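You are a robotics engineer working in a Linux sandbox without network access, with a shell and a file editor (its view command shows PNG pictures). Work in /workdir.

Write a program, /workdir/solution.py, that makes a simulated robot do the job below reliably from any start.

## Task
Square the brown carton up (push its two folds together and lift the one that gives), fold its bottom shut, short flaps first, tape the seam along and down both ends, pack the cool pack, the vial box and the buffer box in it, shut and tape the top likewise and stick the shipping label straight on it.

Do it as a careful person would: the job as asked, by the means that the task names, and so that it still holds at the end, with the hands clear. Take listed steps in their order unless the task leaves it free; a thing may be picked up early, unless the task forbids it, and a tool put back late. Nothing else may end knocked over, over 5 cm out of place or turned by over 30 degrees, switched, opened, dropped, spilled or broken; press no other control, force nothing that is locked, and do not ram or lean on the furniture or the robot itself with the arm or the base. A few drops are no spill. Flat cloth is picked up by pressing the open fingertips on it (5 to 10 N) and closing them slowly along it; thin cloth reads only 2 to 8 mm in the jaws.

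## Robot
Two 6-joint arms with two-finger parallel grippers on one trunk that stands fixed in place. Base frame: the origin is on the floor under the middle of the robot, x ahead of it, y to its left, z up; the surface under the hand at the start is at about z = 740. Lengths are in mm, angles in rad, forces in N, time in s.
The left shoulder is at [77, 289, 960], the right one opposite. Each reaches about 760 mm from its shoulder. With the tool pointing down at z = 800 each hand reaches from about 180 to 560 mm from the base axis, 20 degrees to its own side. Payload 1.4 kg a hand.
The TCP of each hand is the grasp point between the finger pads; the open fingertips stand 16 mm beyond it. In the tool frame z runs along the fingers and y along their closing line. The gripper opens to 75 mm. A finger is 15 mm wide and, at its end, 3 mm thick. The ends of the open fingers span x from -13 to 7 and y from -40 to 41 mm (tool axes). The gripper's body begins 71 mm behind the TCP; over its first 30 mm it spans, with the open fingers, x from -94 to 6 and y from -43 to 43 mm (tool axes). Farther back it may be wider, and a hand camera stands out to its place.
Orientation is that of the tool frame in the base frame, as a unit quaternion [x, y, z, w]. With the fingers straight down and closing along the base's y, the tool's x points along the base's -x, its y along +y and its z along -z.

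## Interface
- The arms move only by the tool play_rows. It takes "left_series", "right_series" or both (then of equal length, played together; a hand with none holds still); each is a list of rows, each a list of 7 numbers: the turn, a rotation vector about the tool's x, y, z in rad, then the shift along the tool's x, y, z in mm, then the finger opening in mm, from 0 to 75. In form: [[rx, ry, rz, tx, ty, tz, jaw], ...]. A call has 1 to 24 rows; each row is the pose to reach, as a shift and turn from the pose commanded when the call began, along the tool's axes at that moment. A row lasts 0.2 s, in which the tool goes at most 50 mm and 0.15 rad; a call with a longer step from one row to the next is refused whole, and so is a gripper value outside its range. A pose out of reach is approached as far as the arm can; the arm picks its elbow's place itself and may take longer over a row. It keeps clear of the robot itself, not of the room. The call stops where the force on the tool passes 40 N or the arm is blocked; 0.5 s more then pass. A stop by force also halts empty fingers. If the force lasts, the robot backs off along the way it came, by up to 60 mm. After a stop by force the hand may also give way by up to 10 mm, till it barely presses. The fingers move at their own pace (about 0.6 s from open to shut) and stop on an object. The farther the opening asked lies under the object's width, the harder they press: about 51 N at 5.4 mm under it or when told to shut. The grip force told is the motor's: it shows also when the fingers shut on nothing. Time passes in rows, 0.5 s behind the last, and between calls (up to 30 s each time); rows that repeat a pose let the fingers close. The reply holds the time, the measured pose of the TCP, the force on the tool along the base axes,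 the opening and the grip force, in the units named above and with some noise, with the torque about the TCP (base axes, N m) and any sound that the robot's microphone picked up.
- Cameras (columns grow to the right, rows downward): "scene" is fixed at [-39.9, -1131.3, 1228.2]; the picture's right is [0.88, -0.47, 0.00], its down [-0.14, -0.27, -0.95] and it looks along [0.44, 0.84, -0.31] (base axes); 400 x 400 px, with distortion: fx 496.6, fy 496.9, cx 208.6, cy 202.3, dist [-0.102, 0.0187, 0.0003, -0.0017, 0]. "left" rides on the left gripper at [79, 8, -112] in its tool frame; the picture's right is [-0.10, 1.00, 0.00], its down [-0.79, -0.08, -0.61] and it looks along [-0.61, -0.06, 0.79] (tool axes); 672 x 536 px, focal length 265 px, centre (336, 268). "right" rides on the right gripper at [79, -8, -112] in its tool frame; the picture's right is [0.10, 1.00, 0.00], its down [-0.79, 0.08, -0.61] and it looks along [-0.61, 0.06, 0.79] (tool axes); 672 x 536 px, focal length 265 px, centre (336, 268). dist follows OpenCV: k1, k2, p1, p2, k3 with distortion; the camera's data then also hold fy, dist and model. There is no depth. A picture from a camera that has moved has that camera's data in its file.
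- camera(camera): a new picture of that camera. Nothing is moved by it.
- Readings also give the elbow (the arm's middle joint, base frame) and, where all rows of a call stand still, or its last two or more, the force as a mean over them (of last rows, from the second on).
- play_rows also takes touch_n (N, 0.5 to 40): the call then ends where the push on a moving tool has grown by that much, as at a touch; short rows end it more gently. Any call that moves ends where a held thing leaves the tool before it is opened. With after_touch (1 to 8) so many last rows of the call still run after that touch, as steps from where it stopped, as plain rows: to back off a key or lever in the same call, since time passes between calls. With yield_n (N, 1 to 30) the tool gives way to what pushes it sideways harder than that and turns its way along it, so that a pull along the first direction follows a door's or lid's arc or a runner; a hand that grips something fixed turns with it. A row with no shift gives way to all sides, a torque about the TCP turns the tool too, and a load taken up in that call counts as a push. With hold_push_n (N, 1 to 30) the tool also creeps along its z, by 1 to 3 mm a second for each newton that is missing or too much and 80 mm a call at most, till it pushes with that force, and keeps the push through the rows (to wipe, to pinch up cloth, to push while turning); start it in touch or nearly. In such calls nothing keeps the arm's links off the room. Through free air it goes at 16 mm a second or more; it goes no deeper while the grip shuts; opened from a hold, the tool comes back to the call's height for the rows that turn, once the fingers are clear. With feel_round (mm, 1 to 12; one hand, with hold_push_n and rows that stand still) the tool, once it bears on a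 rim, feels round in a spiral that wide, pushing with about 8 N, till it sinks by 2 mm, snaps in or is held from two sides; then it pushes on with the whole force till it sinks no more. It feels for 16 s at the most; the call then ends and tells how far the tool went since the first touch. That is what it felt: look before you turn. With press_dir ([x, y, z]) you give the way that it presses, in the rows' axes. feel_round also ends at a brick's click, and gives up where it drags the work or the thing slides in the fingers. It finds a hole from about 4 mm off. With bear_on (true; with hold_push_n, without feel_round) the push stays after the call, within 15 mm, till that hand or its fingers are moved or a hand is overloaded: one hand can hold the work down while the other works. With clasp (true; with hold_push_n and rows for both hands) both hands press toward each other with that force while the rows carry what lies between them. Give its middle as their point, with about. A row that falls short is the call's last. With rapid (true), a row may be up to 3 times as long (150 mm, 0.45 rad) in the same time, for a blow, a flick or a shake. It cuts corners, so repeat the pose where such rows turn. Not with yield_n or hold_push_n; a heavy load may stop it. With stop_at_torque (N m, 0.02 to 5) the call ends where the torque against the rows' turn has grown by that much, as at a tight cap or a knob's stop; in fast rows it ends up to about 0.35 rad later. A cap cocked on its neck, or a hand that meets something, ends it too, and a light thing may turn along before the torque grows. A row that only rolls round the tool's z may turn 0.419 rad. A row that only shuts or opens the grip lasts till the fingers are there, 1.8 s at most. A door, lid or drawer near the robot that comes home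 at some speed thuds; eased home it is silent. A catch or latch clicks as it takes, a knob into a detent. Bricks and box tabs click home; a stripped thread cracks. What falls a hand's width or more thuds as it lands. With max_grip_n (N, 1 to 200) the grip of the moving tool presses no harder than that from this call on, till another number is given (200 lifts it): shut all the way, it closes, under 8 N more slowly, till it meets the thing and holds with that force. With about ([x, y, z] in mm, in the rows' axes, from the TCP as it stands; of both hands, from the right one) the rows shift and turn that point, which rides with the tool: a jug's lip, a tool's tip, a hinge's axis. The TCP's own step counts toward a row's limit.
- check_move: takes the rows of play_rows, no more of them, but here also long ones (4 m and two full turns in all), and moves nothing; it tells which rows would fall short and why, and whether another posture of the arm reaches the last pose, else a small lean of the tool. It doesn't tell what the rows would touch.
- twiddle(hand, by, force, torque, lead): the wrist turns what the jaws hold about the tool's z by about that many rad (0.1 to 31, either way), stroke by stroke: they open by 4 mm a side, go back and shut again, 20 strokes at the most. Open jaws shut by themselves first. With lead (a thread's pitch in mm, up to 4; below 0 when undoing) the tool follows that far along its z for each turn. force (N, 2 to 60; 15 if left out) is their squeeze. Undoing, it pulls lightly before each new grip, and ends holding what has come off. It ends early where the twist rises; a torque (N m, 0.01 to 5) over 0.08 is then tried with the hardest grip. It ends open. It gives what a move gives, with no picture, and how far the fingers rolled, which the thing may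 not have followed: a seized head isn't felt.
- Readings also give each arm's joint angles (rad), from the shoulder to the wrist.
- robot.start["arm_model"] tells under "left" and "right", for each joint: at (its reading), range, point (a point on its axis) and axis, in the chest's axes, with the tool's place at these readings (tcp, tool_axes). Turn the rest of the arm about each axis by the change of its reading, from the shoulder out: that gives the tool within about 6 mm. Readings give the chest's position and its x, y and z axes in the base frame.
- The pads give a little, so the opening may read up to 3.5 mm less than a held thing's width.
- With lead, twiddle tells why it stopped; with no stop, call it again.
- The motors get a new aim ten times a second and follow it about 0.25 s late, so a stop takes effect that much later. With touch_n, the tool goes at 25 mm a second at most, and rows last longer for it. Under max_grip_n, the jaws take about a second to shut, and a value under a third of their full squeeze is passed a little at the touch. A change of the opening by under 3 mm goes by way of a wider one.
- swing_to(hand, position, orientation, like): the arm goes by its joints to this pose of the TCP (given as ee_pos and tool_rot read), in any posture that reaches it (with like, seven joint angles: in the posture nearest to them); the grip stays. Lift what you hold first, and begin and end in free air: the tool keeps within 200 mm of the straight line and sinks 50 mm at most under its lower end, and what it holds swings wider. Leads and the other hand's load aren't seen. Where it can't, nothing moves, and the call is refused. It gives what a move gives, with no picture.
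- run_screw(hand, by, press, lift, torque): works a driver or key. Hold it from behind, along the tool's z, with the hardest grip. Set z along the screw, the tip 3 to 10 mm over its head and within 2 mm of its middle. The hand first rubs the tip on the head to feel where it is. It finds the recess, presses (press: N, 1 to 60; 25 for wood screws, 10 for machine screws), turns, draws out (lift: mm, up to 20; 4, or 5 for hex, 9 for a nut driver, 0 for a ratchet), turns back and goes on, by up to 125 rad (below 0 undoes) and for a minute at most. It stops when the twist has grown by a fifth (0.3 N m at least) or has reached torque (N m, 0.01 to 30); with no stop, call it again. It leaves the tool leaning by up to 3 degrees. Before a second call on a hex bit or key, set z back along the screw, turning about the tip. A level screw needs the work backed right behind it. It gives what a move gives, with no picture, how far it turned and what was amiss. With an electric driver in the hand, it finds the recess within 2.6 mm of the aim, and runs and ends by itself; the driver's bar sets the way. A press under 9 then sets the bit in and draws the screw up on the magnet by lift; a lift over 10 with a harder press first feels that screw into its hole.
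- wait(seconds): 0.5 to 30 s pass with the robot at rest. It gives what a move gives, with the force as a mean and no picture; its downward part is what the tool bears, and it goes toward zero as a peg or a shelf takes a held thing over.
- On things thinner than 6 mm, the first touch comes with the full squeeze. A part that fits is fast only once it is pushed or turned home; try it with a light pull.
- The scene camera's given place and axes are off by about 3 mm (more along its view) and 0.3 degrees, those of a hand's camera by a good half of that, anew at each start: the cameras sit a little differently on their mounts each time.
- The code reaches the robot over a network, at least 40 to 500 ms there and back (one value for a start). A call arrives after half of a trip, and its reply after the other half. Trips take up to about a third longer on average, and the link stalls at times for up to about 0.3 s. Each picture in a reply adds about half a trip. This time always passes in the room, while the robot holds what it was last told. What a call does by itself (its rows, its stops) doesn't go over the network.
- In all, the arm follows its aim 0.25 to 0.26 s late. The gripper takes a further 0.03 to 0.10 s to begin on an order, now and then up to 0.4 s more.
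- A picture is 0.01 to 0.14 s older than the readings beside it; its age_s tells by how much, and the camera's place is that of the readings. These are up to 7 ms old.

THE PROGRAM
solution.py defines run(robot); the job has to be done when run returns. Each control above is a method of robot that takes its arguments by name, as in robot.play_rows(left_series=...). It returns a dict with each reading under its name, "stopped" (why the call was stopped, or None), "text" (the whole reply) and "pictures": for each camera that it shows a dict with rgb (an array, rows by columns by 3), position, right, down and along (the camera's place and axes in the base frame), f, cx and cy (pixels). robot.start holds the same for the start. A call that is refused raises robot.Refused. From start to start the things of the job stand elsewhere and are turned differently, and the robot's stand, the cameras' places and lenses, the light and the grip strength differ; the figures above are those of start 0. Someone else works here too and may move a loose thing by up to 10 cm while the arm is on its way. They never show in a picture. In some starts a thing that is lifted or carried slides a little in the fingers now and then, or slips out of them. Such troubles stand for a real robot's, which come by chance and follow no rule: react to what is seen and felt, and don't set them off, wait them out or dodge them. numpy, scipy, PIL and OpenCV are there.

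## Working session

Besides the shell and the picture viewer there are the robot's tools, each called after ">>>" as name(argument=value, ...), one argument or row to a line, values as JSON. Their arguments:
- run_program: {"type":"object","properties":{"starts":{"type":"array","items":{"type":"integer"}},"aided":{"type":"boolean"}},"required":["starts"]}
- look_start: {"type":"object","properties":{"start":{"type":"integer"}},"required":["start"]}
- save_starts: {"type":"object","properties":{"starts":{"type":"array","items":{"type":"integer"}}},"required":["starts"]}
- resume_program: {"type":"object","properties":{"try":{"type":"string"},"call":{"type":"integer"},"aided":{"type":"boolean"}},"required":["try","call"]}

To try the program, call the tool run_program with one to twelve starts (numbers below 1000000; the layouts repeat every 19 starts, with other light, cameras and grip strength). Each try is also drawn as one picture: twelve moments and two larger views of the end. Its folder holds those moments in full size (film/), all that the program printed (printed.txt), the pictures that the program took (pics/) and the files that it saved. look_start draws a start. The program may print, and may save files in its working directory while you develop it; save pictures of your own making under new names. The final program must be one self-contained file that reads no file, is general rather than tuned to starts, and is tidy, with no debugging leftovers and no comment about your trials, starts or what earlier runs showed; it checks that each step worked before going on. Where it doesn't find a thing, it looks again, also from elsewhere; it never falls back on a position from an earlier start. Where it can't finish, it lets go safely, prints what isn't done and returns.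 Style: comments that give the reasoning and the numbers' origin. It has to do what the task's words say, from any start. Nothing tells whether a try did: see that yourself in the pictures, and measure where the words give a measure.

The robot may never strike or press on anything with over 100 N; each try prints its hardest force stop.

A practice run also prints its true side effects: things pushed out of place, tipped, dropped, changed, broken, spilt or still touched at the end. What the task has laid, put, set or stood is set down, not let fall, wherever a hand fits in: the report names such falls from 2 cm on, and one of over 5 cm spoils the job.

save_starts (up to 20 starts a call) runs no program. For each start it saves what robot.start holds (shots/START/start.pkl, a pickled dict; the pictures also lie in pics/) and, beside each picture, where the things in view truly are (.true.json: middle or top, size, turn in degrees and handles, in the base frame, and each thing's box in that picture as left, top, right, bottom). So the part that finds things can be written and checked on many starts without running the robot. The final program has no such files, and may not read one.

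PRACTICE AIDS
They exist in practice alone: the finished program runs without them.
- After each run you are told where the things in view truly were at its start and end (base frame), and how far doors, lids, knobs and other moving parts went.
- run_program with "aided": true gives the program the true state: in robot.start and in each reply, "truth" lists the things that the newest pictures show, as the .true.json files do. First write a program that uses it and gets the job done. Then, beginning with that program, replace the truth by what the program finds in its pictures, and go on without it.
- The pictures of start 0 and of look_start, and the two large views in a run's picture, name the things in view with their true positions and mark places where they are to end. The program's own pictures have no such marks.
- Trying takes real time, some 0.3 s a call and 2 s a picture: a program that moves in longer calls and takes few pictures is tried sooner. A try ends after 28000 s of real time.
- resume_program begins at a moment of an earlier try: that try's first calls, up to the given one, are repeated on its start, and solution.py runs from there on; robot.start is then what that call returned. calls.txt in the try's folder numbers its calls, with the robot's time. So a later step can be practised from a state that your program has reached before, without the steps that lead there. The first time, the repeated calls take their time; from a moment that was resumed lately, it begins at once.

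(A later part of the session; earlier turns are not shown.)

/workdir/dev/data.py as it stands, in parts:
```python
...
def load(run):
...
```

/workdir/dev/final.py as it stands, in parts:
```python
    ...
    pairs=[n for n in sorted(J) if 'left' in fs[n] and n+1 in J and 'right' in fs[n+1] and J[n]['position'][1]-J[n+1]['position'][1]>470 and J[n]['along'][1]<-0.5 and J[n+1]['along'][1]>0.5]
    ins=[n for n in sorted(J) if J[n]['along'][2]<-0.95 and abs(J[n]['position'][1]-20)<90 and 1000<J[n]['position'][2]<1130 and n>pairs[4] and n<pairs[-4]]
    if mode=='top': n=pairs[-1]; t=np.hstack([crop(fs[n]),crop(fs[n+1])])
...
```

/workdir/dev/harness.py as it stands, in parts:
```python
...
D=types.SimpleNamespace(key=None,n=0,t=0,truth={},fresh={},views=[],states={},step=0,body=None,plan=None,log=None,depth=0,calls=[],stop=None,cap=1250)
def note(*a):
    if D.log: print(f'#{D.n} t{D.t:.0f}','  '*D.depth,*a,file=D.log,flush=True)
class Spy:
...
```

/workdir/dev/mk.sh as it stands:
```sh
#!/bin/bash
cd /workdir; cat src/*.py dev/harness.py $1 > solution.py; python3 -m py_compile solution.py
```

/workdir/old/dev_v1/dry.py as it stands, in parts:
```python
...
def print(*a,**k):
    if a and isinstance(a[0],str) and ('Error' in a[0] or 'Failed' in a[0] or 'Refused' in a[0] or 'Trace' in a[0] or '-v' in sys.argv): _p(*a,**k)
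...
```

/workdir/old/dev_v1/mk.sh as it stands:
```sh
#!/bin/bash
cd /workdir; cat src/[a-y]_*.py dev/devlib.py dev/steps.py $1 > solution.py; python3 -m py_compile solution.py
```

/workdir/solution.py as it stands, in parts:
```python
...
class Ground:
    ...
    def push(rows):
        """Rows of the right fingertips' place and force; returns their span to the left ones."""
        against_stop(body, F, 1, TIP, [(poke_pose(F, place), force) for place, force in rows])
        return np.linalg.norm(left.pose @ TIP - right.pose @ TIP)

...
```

View /workdir/tmp/m2.png

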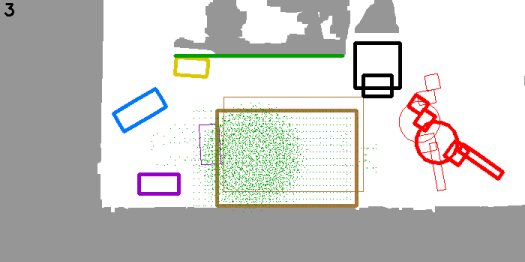

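View /workdir/tmp/m.png

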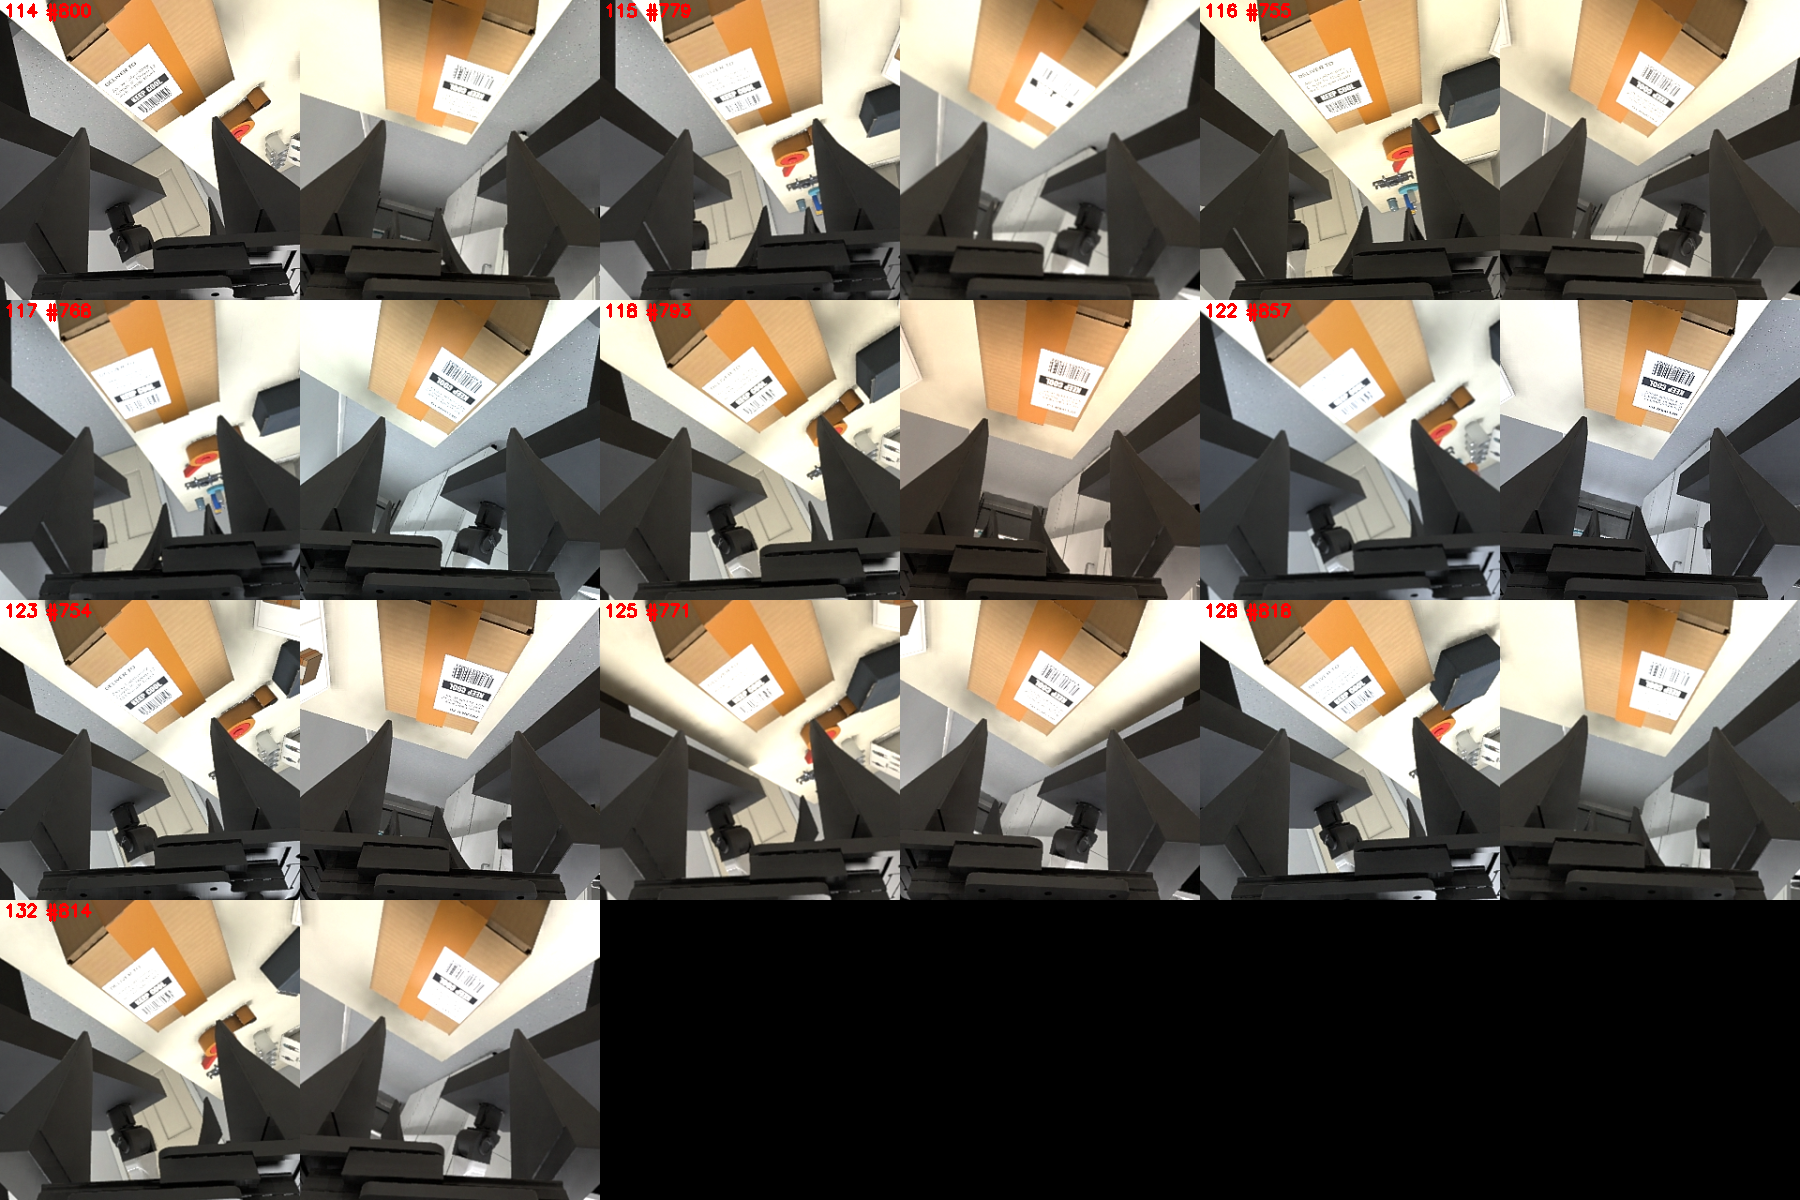

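```bash
cd /workdir && cat src/k_packing.py; python3 - <<'EOF'
import glob,json,os
d='/workdir/runs/081_start128'
for f in sorted(glob.glob(d+'/pics/*.json')):
    j=json.load(open(f))
    if j['along'][2]<-0.88 and abs(j['position'][1])<150: print(os.path.basename(f),j['position'],j['along'][2])
EOF
```

```text
# ------------------------------------------------------------------- packing

# For each item, in the order of packing: its place across and along the carton and the height of
# its underside; the degrees by which the wrist leans toward the robot and outward, so that the
# hand's roots pass the flaps; and the fingertips' height over the item's underside. The cool
# pack and the vial box go side by side, and the buffer box on the vial box.
BERTHS = {'cool pack': (41, -2, 7, 21, 0, 11), 'vial box': (-29, -7, 8, -12, 4, 26), 'buffer box': (-26, -2, 47, -10, 0, 16)}
ITEM_FORCE = 25     # N: ample for these weights, and it does not crush a card box
HAUL_JAW = 22.0


def item_jaw(item):
    return min(OPEN, item.width + 20)


def hand_gap(things, pose, jaw):
    return gap_to(things, placed(pose, hand_balls(jaw)))


def item_grips(body, item, things, leans=(0,)):
    """The grips across an item that are in reach and free of these things, the best first. Only
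    an upright one fits into the carton; one that leans along the item (degrees) reaches more."""
    options = []
    for arm, turn, lean in itertools.product(body.both, (0, np.pi), leans):
        grip = Pose((0, 0, BERTHS[item.name][5] + TIP[2]), rz(turn) @ ry(rad(lean)) @ axes(-Z, X))
        pose = item.frame @ grip
        room = min(arm.room(pose), arm.room(pose + 15 * Z))
        if room > 0.06 and min(hand_gap(things, pose + up * Z, item_jaw(item)) for up in (0, 25, 60)) > 4:
            if gap_to([TABLE_TOP, *things], arm_balls(arm, arm.joints(pose), item_jaw(item))[4:]) > 4:
                options.append((room - 0.015 * abs(lean), arm, grip))
    return [option[1:] for option in sorted(options, key=lambda option: -option[0])]


def others(body, *names):
    return [thing for name, thing in body.things.items() if name not in names]


def haul_poses(body, item, shift):
    """The nearer hand's poses that slide an item by a shift, with both tips on its top."""
    arm = min(body.both, key=lambda arm: np.linalg.norm(item.frame.p + shift / 2 - arm_base(arm.hand)))
    places = [item.frame.p + item.size[2] * Z + t * shift for t in np.linspace(0, 1, int(np.linalg.norm(shift) / 8) + 3)]
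    farthest = max(places, key=lambda place: np.linalg.norm(place - arm_base(arm.hand)))
    facing = rz(np.arctan2(*(farthest - arm_base(arm.hand))[1::-1])) @ leaning(0, 10)
    turn = arm.eased(Pose(farthest + 30 * Z, facing), 0.2).R
    return arm, [pointing(Pose(), place, turn, vec(-3 + 9 * min(1, 4 * abs(turn[2, 0])), 0, 16)) for place in places]


def haul_way(body, ground, item, things):
    """The shortest free shift that brings an item to where a hand can grip it, or None."""
    rim = item.balls()
    allowed = min(4, gap_to(things, placed(item.frame, rim)) - 2)
    for far, turn in itertools.product(range(30, 200, 15), rad(np.arange(0, 360, 15))):
        way = rz(turn) @ X
        frames = [item.frame + step * way for step in range(0, far + 1, 15)]
        if (ground.gap(placed(frames[-1], rim)) > 5 and gap_to(things, np.vstack([placed(frame, rim) for frame in frames])) > allowed
                and all(item_grips(body, item.moved(frame), things) for frame in frames[-2:])):
            arm, poses = haul_poses(body, item, far * way)
            if all(arm.room(pose) > 0.05 and hand_gap(things, pose, HAUL_JAW) > 4 for pose in (poses[0], poses[-1])):
                return far * way
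    return None


def haul(body, ground, name):
    """Slides an item that no hand can grip to where one can. Returns whether there was a way."""
    item = body.things[name]
    shift = haul_way(body, ground, item, others(body, name))
    if shift is None:
        return False
    arm, poses = haul_poses(body, item, shift)
    slide(body, name, {arm: poses}, 4, 2, HAUL_JAW)
    body.things[name] = item.moved(item.frame + shift)
    refind(body, name, look_round(body, item.frame.p + shift, 280, [arm]), body.both)
    return True


def lay_in(body, arm):
    """Lowers the held item into the carton, leaning the wrist as it goes down, and lets go."""
    box, item = body.things['carton'], arm.thing
    x, y, floor, tilt, lean, _ = BERTHS[item.name]
    # The camera is to stand out to the arm's own side, over the short flap.
    spin = rz(arm.side * np.pi / 2 * np.sign(arm.grasp.R[0, 0]))

    def at(share, height):
        turn = ry(-rad(tilt * share)) @ rx(-arm.side * rad(lean * share))
        edge = item.width / 2 * abs(turn[2, 0])
        return arm.eased(arm.carrying(box.frame @ Pose((x * share, y * arm.side, height + edge), turn @ spin)), 0.12)

    travel(body, {arm: at(0, 205)})
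    check_hold(arm)
    confirm(body, 'carton', arm)
    body.move({arm: [at(0, 170), at(0, 145), at(0.3, 125)]}, 20)
    body.settle(arm)
    body.move({arm: [at(0.8, floor + 55), at(1, floor + 35), at(1, floor + 8), at(1, floor)]}, 8)
    if (arm.pose.p - arm.meant.p)[2] > 11:      # it has caught on its neighbour's edge: slide it off that
        body.move({arm: [at(1, floor + 12), at(1, floor + 12) + box.frame.R @ (10 * np.sign(x), 0, 0), at(1.1, floor), at(1, floor)]}, 4)
    out = [at(1, floor + 30), at(0.7, floor + 55), at(0.2, 125)], [at(0, 150), at(0, 200)]
    check_hold(arm)
    arm.hold()
    body.fingers(arm, min(OPEN, arm.width + 7), 4, max_grip_n=200)
    body.move({arm: [arm.meant + 6 * Z]})
    if arm.width > arm.jaw + 1.5:       # it has turned and wedged itself between the fingers
        body.fingers(arm, OPEN, 4)
    body.move({arm: out[0]}, 12)
    body.move({arm: out[1]}, 25)


def seen_inside(body, name, arm):
    """Looks into the carton for an item's colour, and once more from elsewhere, since a glare can
    wash that out. The least areas (mm²) allow for the white print on the other items."""
    colour, least_area = {'cool pack': ('blue', 1000), 'vial box': ('white', 3500), 'buffer box': ('yellow', 200)}[name]
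    box = body.things['carton']
    top = plane(box.frame + (BERTHS[name][2] + ITEMS[name][0][2]) * Z, (-SHORT, -LONG), (SHORT, LONG))
    return any(4 * (vote(look(body, {arm: (box.middle.p, box.frame @ (x, y * arm.side, 370))}), colour, top) > 0.5).sum() > least_area
               for x, y in ((-15, 30), (25, 110)))
008_right.json [360.1, -46.3, 1096.9] -0.9503
518_left.json [348.4, 66.5, 1105.1] -0.9308
550_left.json [348.1, 68.5, 1105.4] -0.9318
584_left.json [347.8, 68.3, 1106.1] -0.9306
608_right.json [336.9, -107.4, 1079.8] -0.9826
```

```bash
cd /workdir && rm -f tmp/m.png tmp/m2.png && sed -i "s/J\[n\]\['along'\]\[2\]<-0.95 and abs(J\[n\]\['position'\]\[1\]-20)<90 and 1000<J\[n\]\['position'\]\[2\]<1130/J[n]['along'][2]<-0.88 and abs(J[n]['position'][1]-20)<70 and 1097<J[n]['position'][2]<1120/" dev/final.py && python3 dev/final.py 081 bottom && mv tmp/m.png tmp/m2.png && python3 dev/final.py 081 in && python3 -c "
import cv2
a=cv2.imread('tmp/m2.png'); cv2.imwrite('tmp/m2.png',cv2.resize(a,None,fx=.75,fy=.75,interpolation=cv2.INTER_AREA))"; ls tmp/m*.png
```

```text
tmp/m.png
tmp/m1.png
tmp/m2.png
tmp/max_left.png
tmp/max_right.png
```

View /workdir/tmp/m2.png

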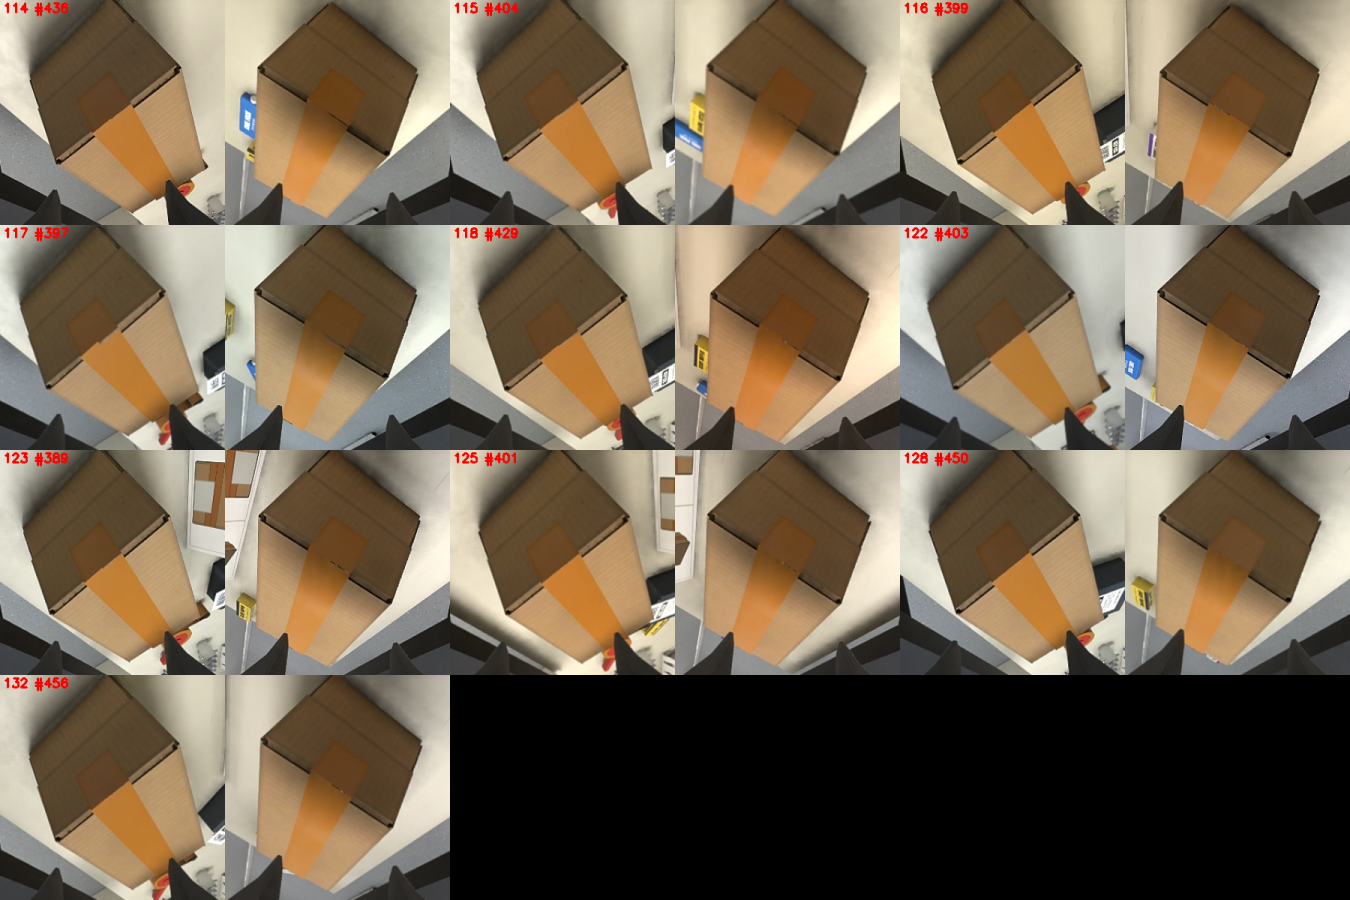

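View /workdir/tmp/m.png

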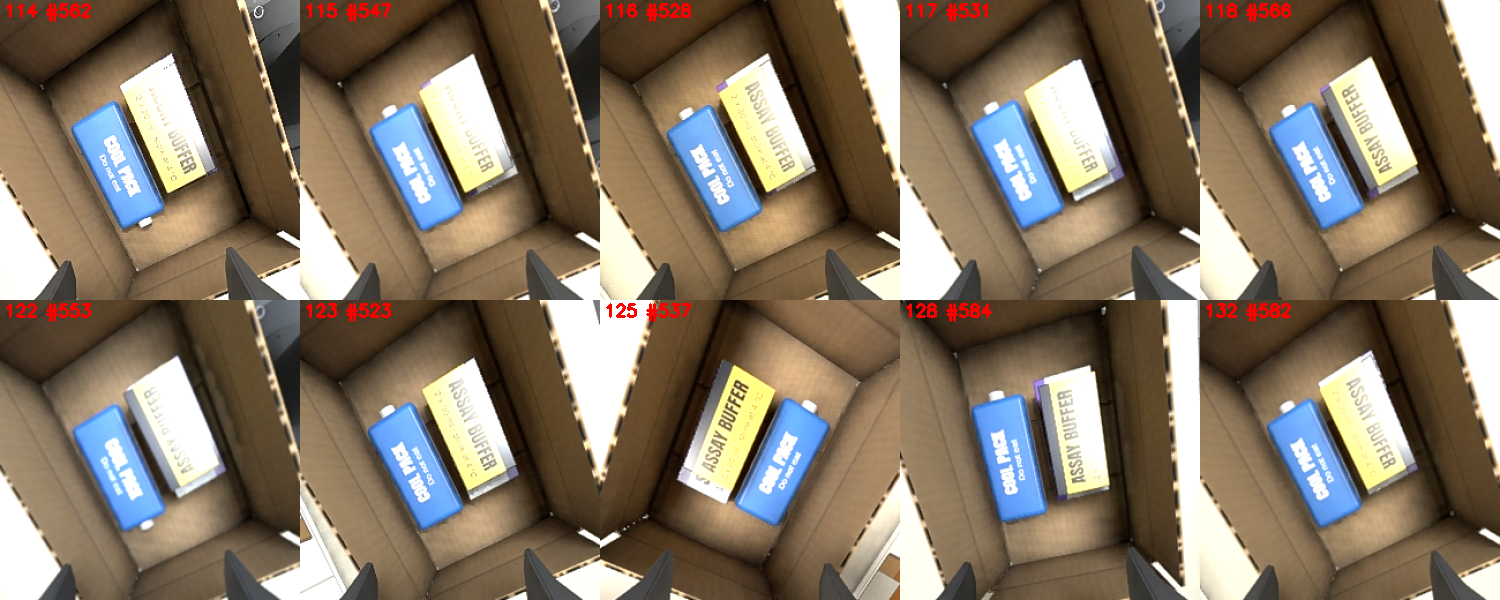

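```bash
cd /workdir && for s in 122 128; do grep -n -B6 -A2 swing_to runs/081_start$s/calls.txt | tail -12 | tr '\n' ';'; echo; done; python3 - <<'EOF'
import glob,json,os
for s,a,b in ((122,0,0),(128,0,0)):
    d=f'/workdir/runs/081_start{s}'
    L=[l.split() for l in open(d+'/calls.txt')]
    L=[l for l in L if l[0].isdigit()]
    n=[i for i,l in enumerate(L) if l[3]=='swing_to'][-1]
    k=sum(l[3]=='camera' for l in L[:n])
    fs=[f for f in sorted(glob.glob(d+'/pics/*.json')) if not os.path.basename(f).startswith('000')]
    print(len(fs),sum(l[3]=='camera' for l in L))
    for f in fs[k-5:k+2]: print(s,os.path.basename(f),json.load(open(f))['position'])
EOF
```

```text
4-4 6.0 s play_rows;5-5 6.0 s camera;--;642-642 1178.5 s play_rows;643-643 1178.6 s camera;644-644 1180.9 s play_rows;645-645 1181.9 s play_rows;646-646 1182.9 s play_rows;647-647 1183.8 s play_rows;648:648 1184.7 s swing_to;649-649 1186.1 s play_rows;650-650 1187.4 s play_rows;
5-5 6.3 s camera;--;122-122 209.0 s play_rows;123-123 210.0 s play_rows;124-124 211.0 s play_rows;125-125 212.0 s play_rows;126-126 215.5 s play_rows;127-127 217.6 s play_rows;128:128 218.4 s swing_to;129:129 219.2 s swing_to;130-130 220.5 s play_rows;131-131 221.9 s play_rows;
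184 184
122 681_right.json [375.6, -249.2, 1069.3]
122 683_left.json [281.9, 182.0, 1041.8]
122 690_right.json [461.3, -429.3, 981.4]
122 693_right.json [463.2, -431.6, 929.2]
122 701_right.json [267.1, -298.1, 997.5]
122 724_right.json [284.2, -486.8, 1026.4]
122 726_right.json [331.9, -355.5, 1026.1]
175 175
128 131_right.json [361.0, -108.9, 925.8]
128 139_left.json [306.0, 233.7, 1028.4]
128 143_right.json [362.0, -72.6, 1024.5]
128 145_left.json [303.1, 224.8, 931.3]
128 146_right.json [299.8, -68.1, 926.8]
128 165_left.json [292.3, 346.1, 1033.2]
128 168_left.json [273.1, 214.0, 1034.8]
```

```bash
cd /workdir && cat src/i_carton.py
```

```text
# ------------------------------------------------------------- squaring up

def drag(body, goal):
    """Slides the flat carton's middle toward a goal under a fingertip of each hand, turning it
    by 50 degrees at most."""
    start = body.things['carton'].middle
    end = start.toward(goal, min(1, rad(50) / (start.gap(goal)[1] + 1e-9)))
    across = start.R.T @ rz(-wrap(end.yaw - start.yaw) / 2) @ Y * 105
    count = int(max(start.gap(end) / vec(10, 0.05))) + 2
    ways = {}
    for arm in body.both:
        places = [start.toward(end, t) @ (across * arm.side) + 8 * Z for t in np.linspace(0, 1, count)]
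        farthest = max(places, key=lambda place: np.linalg.norm(place - arm_base(arm.hand)))
        turn = arm.eased(Pose(farthest + 40 * Z, leaning(12 * arm.side, 5)), 0.25).R
        ways[arm] = [pointing(Pose(), place, turn) for place in places]
    slide(body, 'carton', ways, 5, 2.5, 0)
    body.things['carton'] = Flat(end @ Pose((0, SHORT, 0)))


# Squaring is told for the carton's frame F and the angle (degrees) of its end walls to the
# table. One hand is a stop at the lower fold; the other raises the opposite fold toward it.
# `side` is the stop's side.
FINGER_EDGE = vec(-28, 0, -2)   # a point on the fingers' slanted back edges
WALL_PEAK = 142                 # the walls go no farther than 135 degrees, and spring back from there to about 90


def stop_pose(F, side, lean=45.0, shift=(0, 0, 0)):
    return pointing(F, (vec(3, 116, -1) + shift) * (1, side, 1), leaning(side * lean))


def poke_pose(F, place):
    """Near the robot the wrist leans ahead, so that the camera stays off the robot's body."""
    return pointing(F, place, leaning(6, np.interp(F.p[0], (290, 350), (-4, 8))))


def fold_place(angle, stop=LEFT_FOLD):
    """Where the upper fold is, with the lower one at y = stop."""
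    return vec(3, stop - 2 * LONG - 2 * SHORT * np.cos(rad(angle)), BOARD + 2 * SHORT * np.sin(rad(angle)))


def fold_force(angle):
    """What turns the creases, aimed ever more downward so that the carton needs no stop at last."""
    return vec(0, np.interp(angle, (25, 35, 50, 70, 90, 105, 120, 150), (13, 11, 8, 6, 4, 2.5, 1.5, 0)),
               -np.interp(angle, (10, 25, 50, 70, 90, 105, 120, 150), (2, 3, 4, 5, 7, 9, 9, 7)))


def raise_pose(F, side, angle, off=0.0, stop=LEFT_FOLD):
    place = (fold_place(angle, stop) + (-3, -3 - off, 2)) * (1, side, 1)
    return pointing(F, place, outward(-side, np.interp(angle, (30, 105, 150), (20, -8, -12))), FINGER_EDGE)


def set_stop(body, F, side):
    """Presses the stopping hand's fingertips on the table beside the fold; returns where the fold will lie."""
    arm = body.left if side > 0 else body.right
    body.move({arm: [stop_pose(F, side)]}, 4)
    body.press({arm: (TIP, [(stop_pose(F, side), -force * Z) for force in (0, 6, 12)])})
    return side * (F.inv() @ arm.pose @ TIP)[1] - 5


def against_stop(body, F, side, point, rows, leans=45.0):
    """Plays rows (pose, force in F) of the pushing hand while the stop takes up the push."""
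    stop, pusher = body.both[::int(side)]
    body.press({pusher: (point, [(pose, F.R @ force) for pose, force in rows]),
                stop: (TIP, [(stop_pose(F, side, lean), F.R @ (0, -0.7 * force[1], -12))
                             for (_, force), lean in zip(rows, np.broadcast_to(leans, len(rows)))])})


def push_folds_together(body, F):
    """Squeezes the flat carton between its folds and lifts the right one till it gives.
    Returns where the left fold lies."""
    left, right = body.both
    travel(body, {left: stop_pose(F, 1, shift=(0, 4, 60)), right: poke_pose(F, (3, -280, 60))}, 0)
    confirm(body, 'carton', left, right)
    body.move({left: [stop_pose(F, 1, shift=(0, 4, 13))], right: [poke_pose(F, (3, -280, 12))]}, 15)
    body.settle(left, right)
    body.move({right: [poke_pose(F, (3, -272, 1))]}, 4)
    stop = set_stop(body, F, 1)

    def push(rows):
        """Rows of the right fingertips' place and force; returns their span to the left ones."""
        against_stop(body, F, 1, TIP, [(poke_pose(F, place), force) for place, force in rows])
        return np.linalg.norm(left.pose @ TIP - right.pose @ TIP)

    def squeeze(lifts, forces):
        """The right fold, lifted by so many degrees about the left one, is pushed toward that."""
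        spans = [rx(-rad(lift)) @ (0, -376, 0) for lift in lifts]
        return push([(span + (3, stop, 1), -unit(span) * force) for span, force in zip(spans, forces)])

    def bend(angles, shares):
        return push([(fold_place(angle, stop) + (0, -6, -4), fold_force(angle) * share) for angle, share in zip(angles, shares)])

    flat = squeeze([0] * 4, (0, 3, 6, 9))
    squeeze(np.linspace(0, 8, 8), [10] * 8)
    squeeze([8] * 3, (13, 16, 16))
    for force in range(19, 35, 3):
        # The span shrinks by 4 to 8 mm while the carton is flat, and by 10 to 14 mm once it gives.
        if squeeze(8 + vec(1.5, 3, 1.5, 0, -1.5, 0), [force] * 6) < flat - 9:
            # A first bend that stays, so that the fingers' back edges get hold of the fold.
            stop = (F.inv() @ left.pose @ TIP)[1] - 5
            if bend(np.linspace(25, 46, 7), np.ones(7)) < flat - 16:
                break
            squeeze((14, 12, 10, 8), [13] * 4)
    else:
        raise Failed('the folds do not give')
    bend(np.linspace(43, 12, 8), np.linspace(0.6, 0, 8))
    body.move({right: [poke_pose(F, fold_place(12, stop) + (0, -25, 10))]})
    return stop


def raise_walls(body, F, side, stop, start):
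    """Pushes the upper fold from its present angle far beyond square, holds it there while the
    creases take a set, and lets it spring back."""
    still, pusher = body.both[::int(side)]

    def rows(angles, shares=1.0):
        return [(raise_pose(F, side, angle, 0, stop), fold_force(angle) * (1, side, 1) * share)
                for angle, share in zip(angles, np.broadcast_to(shares, len(angles)))]

    body.move({pusher: [raise_pose(F, side, start, 22, stop) + 15 * Z]}, jaws={pusher: 50})
    body.move({pusher: [raise_pose(F, side, start, off, stop) for off in (22, 6)]}, 8)
    against_stop(body, F, side, FINGER_EDGE, rows([start] * 4, (0.2, 0.4, 0.6, 0.7)))
    angles = np.linspace(start + 2, 108, int((108 - start) / 3) + 1)
    against_stop(body, F, side, FINGER_EDGE, rows(angles), np.interp(angles, (70, 100), (45, 50)))
    # From here on the wall leans over the stop, so that has to go.
    body.move({still: [stop_pose(F, side, lean, shift) for lean, shift in
                       ((50, (0, 25, 8)), (50, (0, 80, 50)), (30, (0, 130, 140)))]}, 20)
    back = np.linspace(WALL_PEAK, 84, 18)
    for part, seconds in ((rows(np.linspace(110, WALL_PEAK, 14)), 5), (rows(back, np.interp(back, (95, WALL_PEAK), (0, 0.7))), 0.5)):
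        body.press({pusher: (FINGER_EDGE, [(pose, F.R @ force) for pose, force in part])})
        body.wait(seconds)
    body.move({pusher: [pusher.meant + F.R @ (0, -side * out, up) for out, up in ((20, 20), (60, 70))]})


def bend_again(body, box):
    """Pushes the lying carton's walls over against the way that they lean."""
    side = -np.sign(box.x[4])
    F, start = box.frame @ Pose((0, -SHORT * np.sin(box.x[4]), 0)), 87 - deg(abs(box.x[4]))
    still, pusher = body.both[::int(side)]
    travel(body, {still: stop_pose(F, side, shift=(0, 20, 50)), pusher: raise_pose(F, side, start, 30) + 40 * Z}, 0)
    confirm(body, 'carton', still, pusher)
    body.move({still: [stop_pose(F, side, shift=(0, 6, 13))]}, 15)
    body.settle(still, pusher)
    raise_walls(body, F, side, set_stop(body, F, side), start)


# --------------------------------------------------------- tipping and turning

NEXT_STANCE = {'lying': 'stilts', 'stilts': 'lying shut', 'lying shut': 'upright'}
# Where the end walls are clasped, from their middles, so that the hands' roots stay off the table.
CLASP_SHIFT = {'lying': vec(0, 0, 22), 'stilts': vec(-20, 0, 0), 'lying shut': vec(-18, 0, 22)}


def clasp_pose(arm, box, goal, share, gap=0.0, lift=0.0, swing=-56.0):
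    """Both open fingertips on an end wall, a share of the way from box to goal. The wrist leans
    32 degrees off the wall's normal: at first toward `swing` degrees ahead of the vertical."""
    angle = share * np.pi / 2 * (goal.stance != box.stance)
    between = box.frame.toward(goal.frame, share)
    height = (box.middle.p[2] - TABLE) * np.cos(angle) + (goal.middle.p[2] - TABLE) * np.sin(angle) + lift
    wrist = ry(angle + rad(swing)) @ (0, arm.side * np.cos(rad(32)), np.sin(rad(32)))
    place = ry(angle) @ CLASP_SHIFT[box.stance] + (0, arm.side * (LONG + BOARD + gap), height)
    return pointing(between, place, axes(-wrist, -arm.side * Y), vec(-9, 0, 16))


def clasp_swing(arm, box, goal):
    """The joints' least room and the swing that gives the most: a quarter turn takes nearly the
    whole range of the wrist's pitch."""
    def room(swing):
        return min(arm.room(clasp_pose(arm, box, goal, *stage, swing))
                   for stage in ((0, 22, 0), (0, 0, 0), (0, 0, 22), (0.5, 0, 22), (1, 0, 22), (1, 22, 0)))
    return max((room(swing), swing) for swing in (range(-66, -43, 2) if goal.stance != box.stance else range(-40, 21, 5)))


def clasp(body, goal):
    """Lifts the carton between both hands and sets it down as the goal: in the same stance, or
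    turned a quarter with its near side up."""
    box = body.things['carton']
    swings = {arm: clasp_swing(arm, box, goal)[1] for arm in body.both}

    def at(arm, share, gap, lift=0):
        return clasp_pose(arm, box, goal, share, gap, lift, swings[arm])

    def squeeze(rows):
        body.press({arm: (TIP, [(at(arm, share, gap, lift), box.frame.toward(goal.frame, share).R @ (0, -arm.side * force, 0))
                                for share, gap, lift, force in rows]) for arm in body.both})

    travel(body, {arm: at(arm, 0, 30, 90) for arm in body.both}, OPEN)
    confirm(body, 'carton', *body.both)
    body.move({arm: [at(arm, 0, 22), at(arm, 0, 12)] for arm in body.both}, 22)
    body.settle(*body.both)
    squeeze([(0, gap, 0, force) for gap, force in ((6, 0), (2, 0), (0, 2), (0, 4), (0, 6), (0, 7), (0, 7))])
    body.things['carton'] = goal
    squeeze([(0, 0, lift, 7) for lift in (8, 16, 22)] + [(share, 0, 22, 7) for share in np.linspace(0.04, 1, 21)])
    squeeze([(1, 0, lift, 7) for lift in (15, 9, 4, 0, -3, -3)]
            + [(1, gap, 0, force) for gap, force in ((0, 4), (0, 1), (5, 0), (15, 0), (22, 0))])
    body.move({arm: [Pose(at(arm, 1, 45, 60).p, at(arm, 0.75, 45).R)] for arm in body.both})


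def steer_pose(arm, lid, point, normal, off=0.0, up=0.0):
    """The shut fingers reaching 24 mm below a wall's upper edge and touching that at a point of
    the lid; the right hand takes the opposite point."""
    normal = lid.R @ normal * arm.side
    point = lid @ (point * arm.side) + normal * off + up * Z
    turn = arm.eased(Pose(point, leaning(25 * arm.side)), 0.25).R
    ends, roots = np.stack([finger_corners(0, side).reshape(2, 4, 3) for side in (-1, 1)], axis=1).reshape(2, 8, 3) @ turn.T
    level = ends[:, 2].min() + 24
    rim = ends + (roots - ends) * ((level - ends[:, 2]) / (roots - ends)[:, 2])[:, None]
    place = point - rim.mean(axis=0)
    return Pose(place - normal * ((place + np.vstack([ends, rim]) - point) @ normal).min(), turn)


def steer(body, place, turn, point, normal):
    """Turns the carton and slides it to a place, squeezed with 4.5 N between two fingertips."""
    box = body.things['carton']
    end = box.moved(Pose(place, rz(box.frame.yaw + turn)))

    def squeeze(rows):
        lids = [box.lid.toward(end.lid, t) for t, _, _ in rows]
        body.press({arm: (TIP, [(steer_pose(arm, lid, point, normal, off), -force * arm.side * unit(lid.R @ (unit(point) + normal)))
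                                for lid, (_, off, force) in zip(lids, rows)]) for arm in body.both})

    travel(body, {arm: steer_pose(arm, box.lid, point, normal, 25, 60) for arm in body.both}, 0)
    confirm(body, 'carton', *body.both)
    body.move({arm: [steer_pose(arm, box.lid, point, normal, *way) for way in ((18, 30), (15, 0))] for arm in body.both}, 15)
    body.settle(*body.both, within=2, tries=2)
    count = int(max(box.frame.gap(end.frame) / vec(8, 0.075))) + 6
    body.things['carton'] = end
    squeeze([(0, off, force) for off, force in ((8, 0), (3, 0), (0, 1), (0, 3), (0, 4.5))]
            + [(t, 0, 4.5) for t in np.r_[np.linspace(0, 1, count), 1, 1]])
    squeeze([(1, off, force) for off, force in ((0, 2), (2, 0), (8, 0), (15, 0))])
    body.move({arm: [steer_pose(arm, end.lid, point, normal, 25, 60)] for arm in body.both}, 20)


LONG_WALLS, END_WALLS = (vec(SHORT + BOARD, 38, 0), X), (vec(-25, LONG + BOARD, 0), Y)


# ------------------------------------------------------------------- folding

def hinge_frame(box):
    return box.middle + SHORT_HINGE * Z


def fold_short_flaps(body, peak):
    """Bends both short flaps in to a peak angle (degrees), with the fingertips 52 mm from the
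    creases. Held there for 20 s, they keep about 0.6 of that angle; without the wait only half."""
    B, point = hinge_frame(body.things['carton']), vec(4, 0, 15)

    def at(arm, angle, off=0.0):
        place = rx(arm.side * rad(angle)) @ (0, arm.side * (BOARD + off), 52) + (0, arm.side * LONG, 0)
        return pointing(B, place, outward(arm.side, np.interp(angle, (100, 150), (32, 22))), point)

    def bend(angles, share):
        body.press({arm: (point, [(at(arm, angle), B.R @ rx(arm.side * rad(min(angle, 110))) @ (-arm.side * Y)
                                   * share * np.interp(angle, (0, 45), (0.5, 3))) for angle in angles]) for arm in body.both})

    clear = {arm: arm.eased(at(arm, 0, 35) + 20 * Z) for arm in body.both}
    travel(body, clear, 30)
    confirm(body, 'carton', *body.both)
    body.move({arm: [at(arm, 0, 15)] for arm in body.both}, 15)
    body.settle(*body.both)
    bend(np.linspace(0, 70, 16), 1)
    bend(np.linspace(70, peak, int((peak - 70) / 5) + 2), 1)
    body.wait(20)
    bend(np.linspace(peak, peak / 2, 12), 0)
    body.things['carton'].x[5:7] = rad(0.6 * peak)
    body.move({arm: [pose] for arm, pose in clear.items()})


def bar_axes(azimuth, slope, roll):
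    """The shut fingers' slanted back edge as a bar that points this way (degrees)."""
    return rz(rad(azimuth)) @ ry(rad(slope)) @ rx(rad(roll)) @ ry(-rad(45)) @ axes(-Z, X)


# The points of the fingers that bear on the long flaps' edges, and on the short flaps.
FLAP_POINT, BAR_POINT = {'left': vec(-37, 0, -11), 'right': vec(6, 10, -16)}, vec(-50, 0, -24)


def flap_pose(arm, B, angle, off=0.0):
    """The left hand on the near long flap's edge, or the right one on the far flap's. At last
    the left one's fingers lie across the seam."""
    if arm.hand == 'left':
        along, turn = 68, bar_axes(np.interp(angle, (65, 88), (-128, -135)), np.interp(angle, (45, 72, 88), (17, 12, 4)),
                                   np.interp(angle, (50, 80), (35, 28)))
    else:
        along, turn = -10, ry(-rad(np.interp(angle, (45, 72), (39, 43)))) @ rx(rad(40)) @ axes(-Z, -Y)
    edge = ry(-rad(angle)) @ (2, 0, FLAP) + (SHORT + 0.3 * off, along, LONG_HINGE - SHORT_HINGE + off)
    return pointing(B, edge * (-arm.side, 1, 1), turn, FLAP_POINT[arm.hand])


def flap_force(arm, B, angle):
    """Mostly downward, so that the table's friction holds the carton."""
    right = arm.hand == 'right'
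    return B.R @ (arm.side * np.interp(angle, (0, 12, 30, 50, 75), (2, 4.5 + right, 3 + right, 2, 0)), 0,
                  -np.interp(angle, (0, 30, 50, 75, 90), (8, 8, 6, 6, 5 if right else 16)) - right)


def bar_pose(B, up, along=0.0):
    """The right hand's fingers lying along the seam, over both short flaps."""
    return pointing(B, (2, 8 + along, up), rz(rad(22)) @ rx(rad(45)) @ axes(-Z, Y), BAR_POINT)


def fold_long_flaps(body, hold_short):
    """Shuts both long flaps and leaves the left hand lying on them. With hold_short the right hand
    first keeps the short flaps down till the near long flap is over them."""
    B, (left, right) = hinge_frame(body.things['carton']), body.both
    extra = {arm: np.zeros(3) for arm in body.both}

    def touch(*arms):
        body.press({arm: (FLAP_POINT[arm.hand], [(flap_pose(arm, B, 0, off), flap_force(arm, B, 0) * share * (share, 1, 1))
                                                 for off, share in ((8, 0), (3, 0.1), (0, 0.4), (0, 0.7), (0, 1))]) for arm in arms})

    def bend(angles, *arms):
        body.follow({arm: (FLAP_POINT[arm.hand], [(flap_pose(arm, B, angle), flap_force(arm, B, angle)) for angle in angles])
                     for arm in arms}, extra)

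    def beside(arm):
        return arm.eased(flap_pose(arm, B, 0, 30) + (0, 100 * arm.side, 15))

    def above(arm):
        return [arm.eased(flap_pose(arm, B, 0, 28)), flap_pose(arm, B, 0, 14)]

    if hold_short:
        travel(body, {left: beside(left), right: right.eased(bar_pose(B, 85, -170))}, 0)
        confirm(body, 'carton', left, right)
        body.move({left: above(left), right: [right.eased(bar_pose(B, 75, -30)), bar_pose(B, 45)]}, 20)
        body.settle(left, right)
        body.press({right: (BAR_POINT, [(bar_pose(B, up), -np.interp(up, (-18, 25), (9, 0)) * Z) for up in np.linspace(40, -18, 10)])})
        touch(left)
        bend(np.linspace(2, 44, 13), left)
        body.move({right: [bar_pose(B, 0), bar_pose(B, 12, -5), bar_pose(B, 16, -110),
                           right.eased(bar_pose(B, 30, -190)), right.eased(bar_pose(B, 85, -200))]}, 15)
        travel(body, {right: beside(right)})
        body.move({right: above(right)}, 20)
        body.settle(right)
        touch(right)
        bend(np.linspace(2, 44, 10), right)
    else:
        travel(body, {arm: beside(arm) for arm in body.both}, 0)
        confirm(body, 'carton', left, right)
        body.move({arm: above(arm) for arm in body.both}, 20)
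        body.settle(left, right)
        touch(left, right)
        bend(np.r_[np.linspace(2, 20, 6), np.linspace(24, 44, 6)], left, right)
    bend(np.linspace(48, 76, 9), left, right)
    angles = np.r_[np.linspace(78, 90, 6), 90, 90]
    body.press({left: (FLAP_POINT['left'], [(flap_pose(left, B, angle), flap_force(left, B, angle)) for angle in angles]),
                right: (FLAP_POINT['right'], [(flap_pose(right, B, min(angle, 82)), -4 * Z) for angle in angles])})
    body.press({right: (TIP, [(flap_pose(right, B, 82, off), -force * Z) for off, force in ((0, 2), (5, 0), (15, 0), (30, 0))])})
    body.things['carton'].x[5:] = SHUT
    body.move({right: [right.eased(right.meant + (0, -160, 40))]})
    box, _ = measure(body, body.things['carton'])
    if box.x[7:].min() < rad(55):
        raise Failed('a long flap has slipped from under the hand')
```

```bash
cd /workdir && cp solution.py bak/solution_081.py && cat > tmp/x2.py <<'EOF'

import random
D.cap=1900; D.rng=None; D.drops=0; D.p={'tape gun':0.008}; D.maxdrops=6
_get=Spy.__getattr__
def _inject(s,name):
    f=_get(s,name)
    if name!='play_rows': return f
    def g(**k):
        D.rng=D.rng or random.Random(str(s.start['left_joint angles'])+str(s.start['pictures']['left']['rgb'].sum()))
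        for a in D.body.both:
            key=a.hand+'_series'
            if key in k and a.thing and not a.push.any() and a.width>a.thing.width-6 and D.drops<D.maxdrops and sys._getframe(2).f_code.co_name!='press':
                hit=[i for i in range(len(k[key])) if D.rng.random()<D.p.get(a.thing.name,0.009)]
                if hit:
                    i=min(hit[0],18); D.drops+=1
                    k={n:(v[:i+1]+[v[i][:6]+[j if n==key else v[i][6]] for j in (min(75,a.width+8),)*3+(0,0)] if n.endswith('series') else v) for n,v in k.items()}
                    r=f(**k); note('INJECT',a.thing.name,r[a.hand+'_ee_pos'],r[a.hand+'_width'])
                    r['stopped']=r['stopped'] or 'injected'; return r
        return f(**k)
    return g
Spy.__getattr__=_inject
EOF
dev/mk.sh tmp/x2.py
```

```text
(no output)
```

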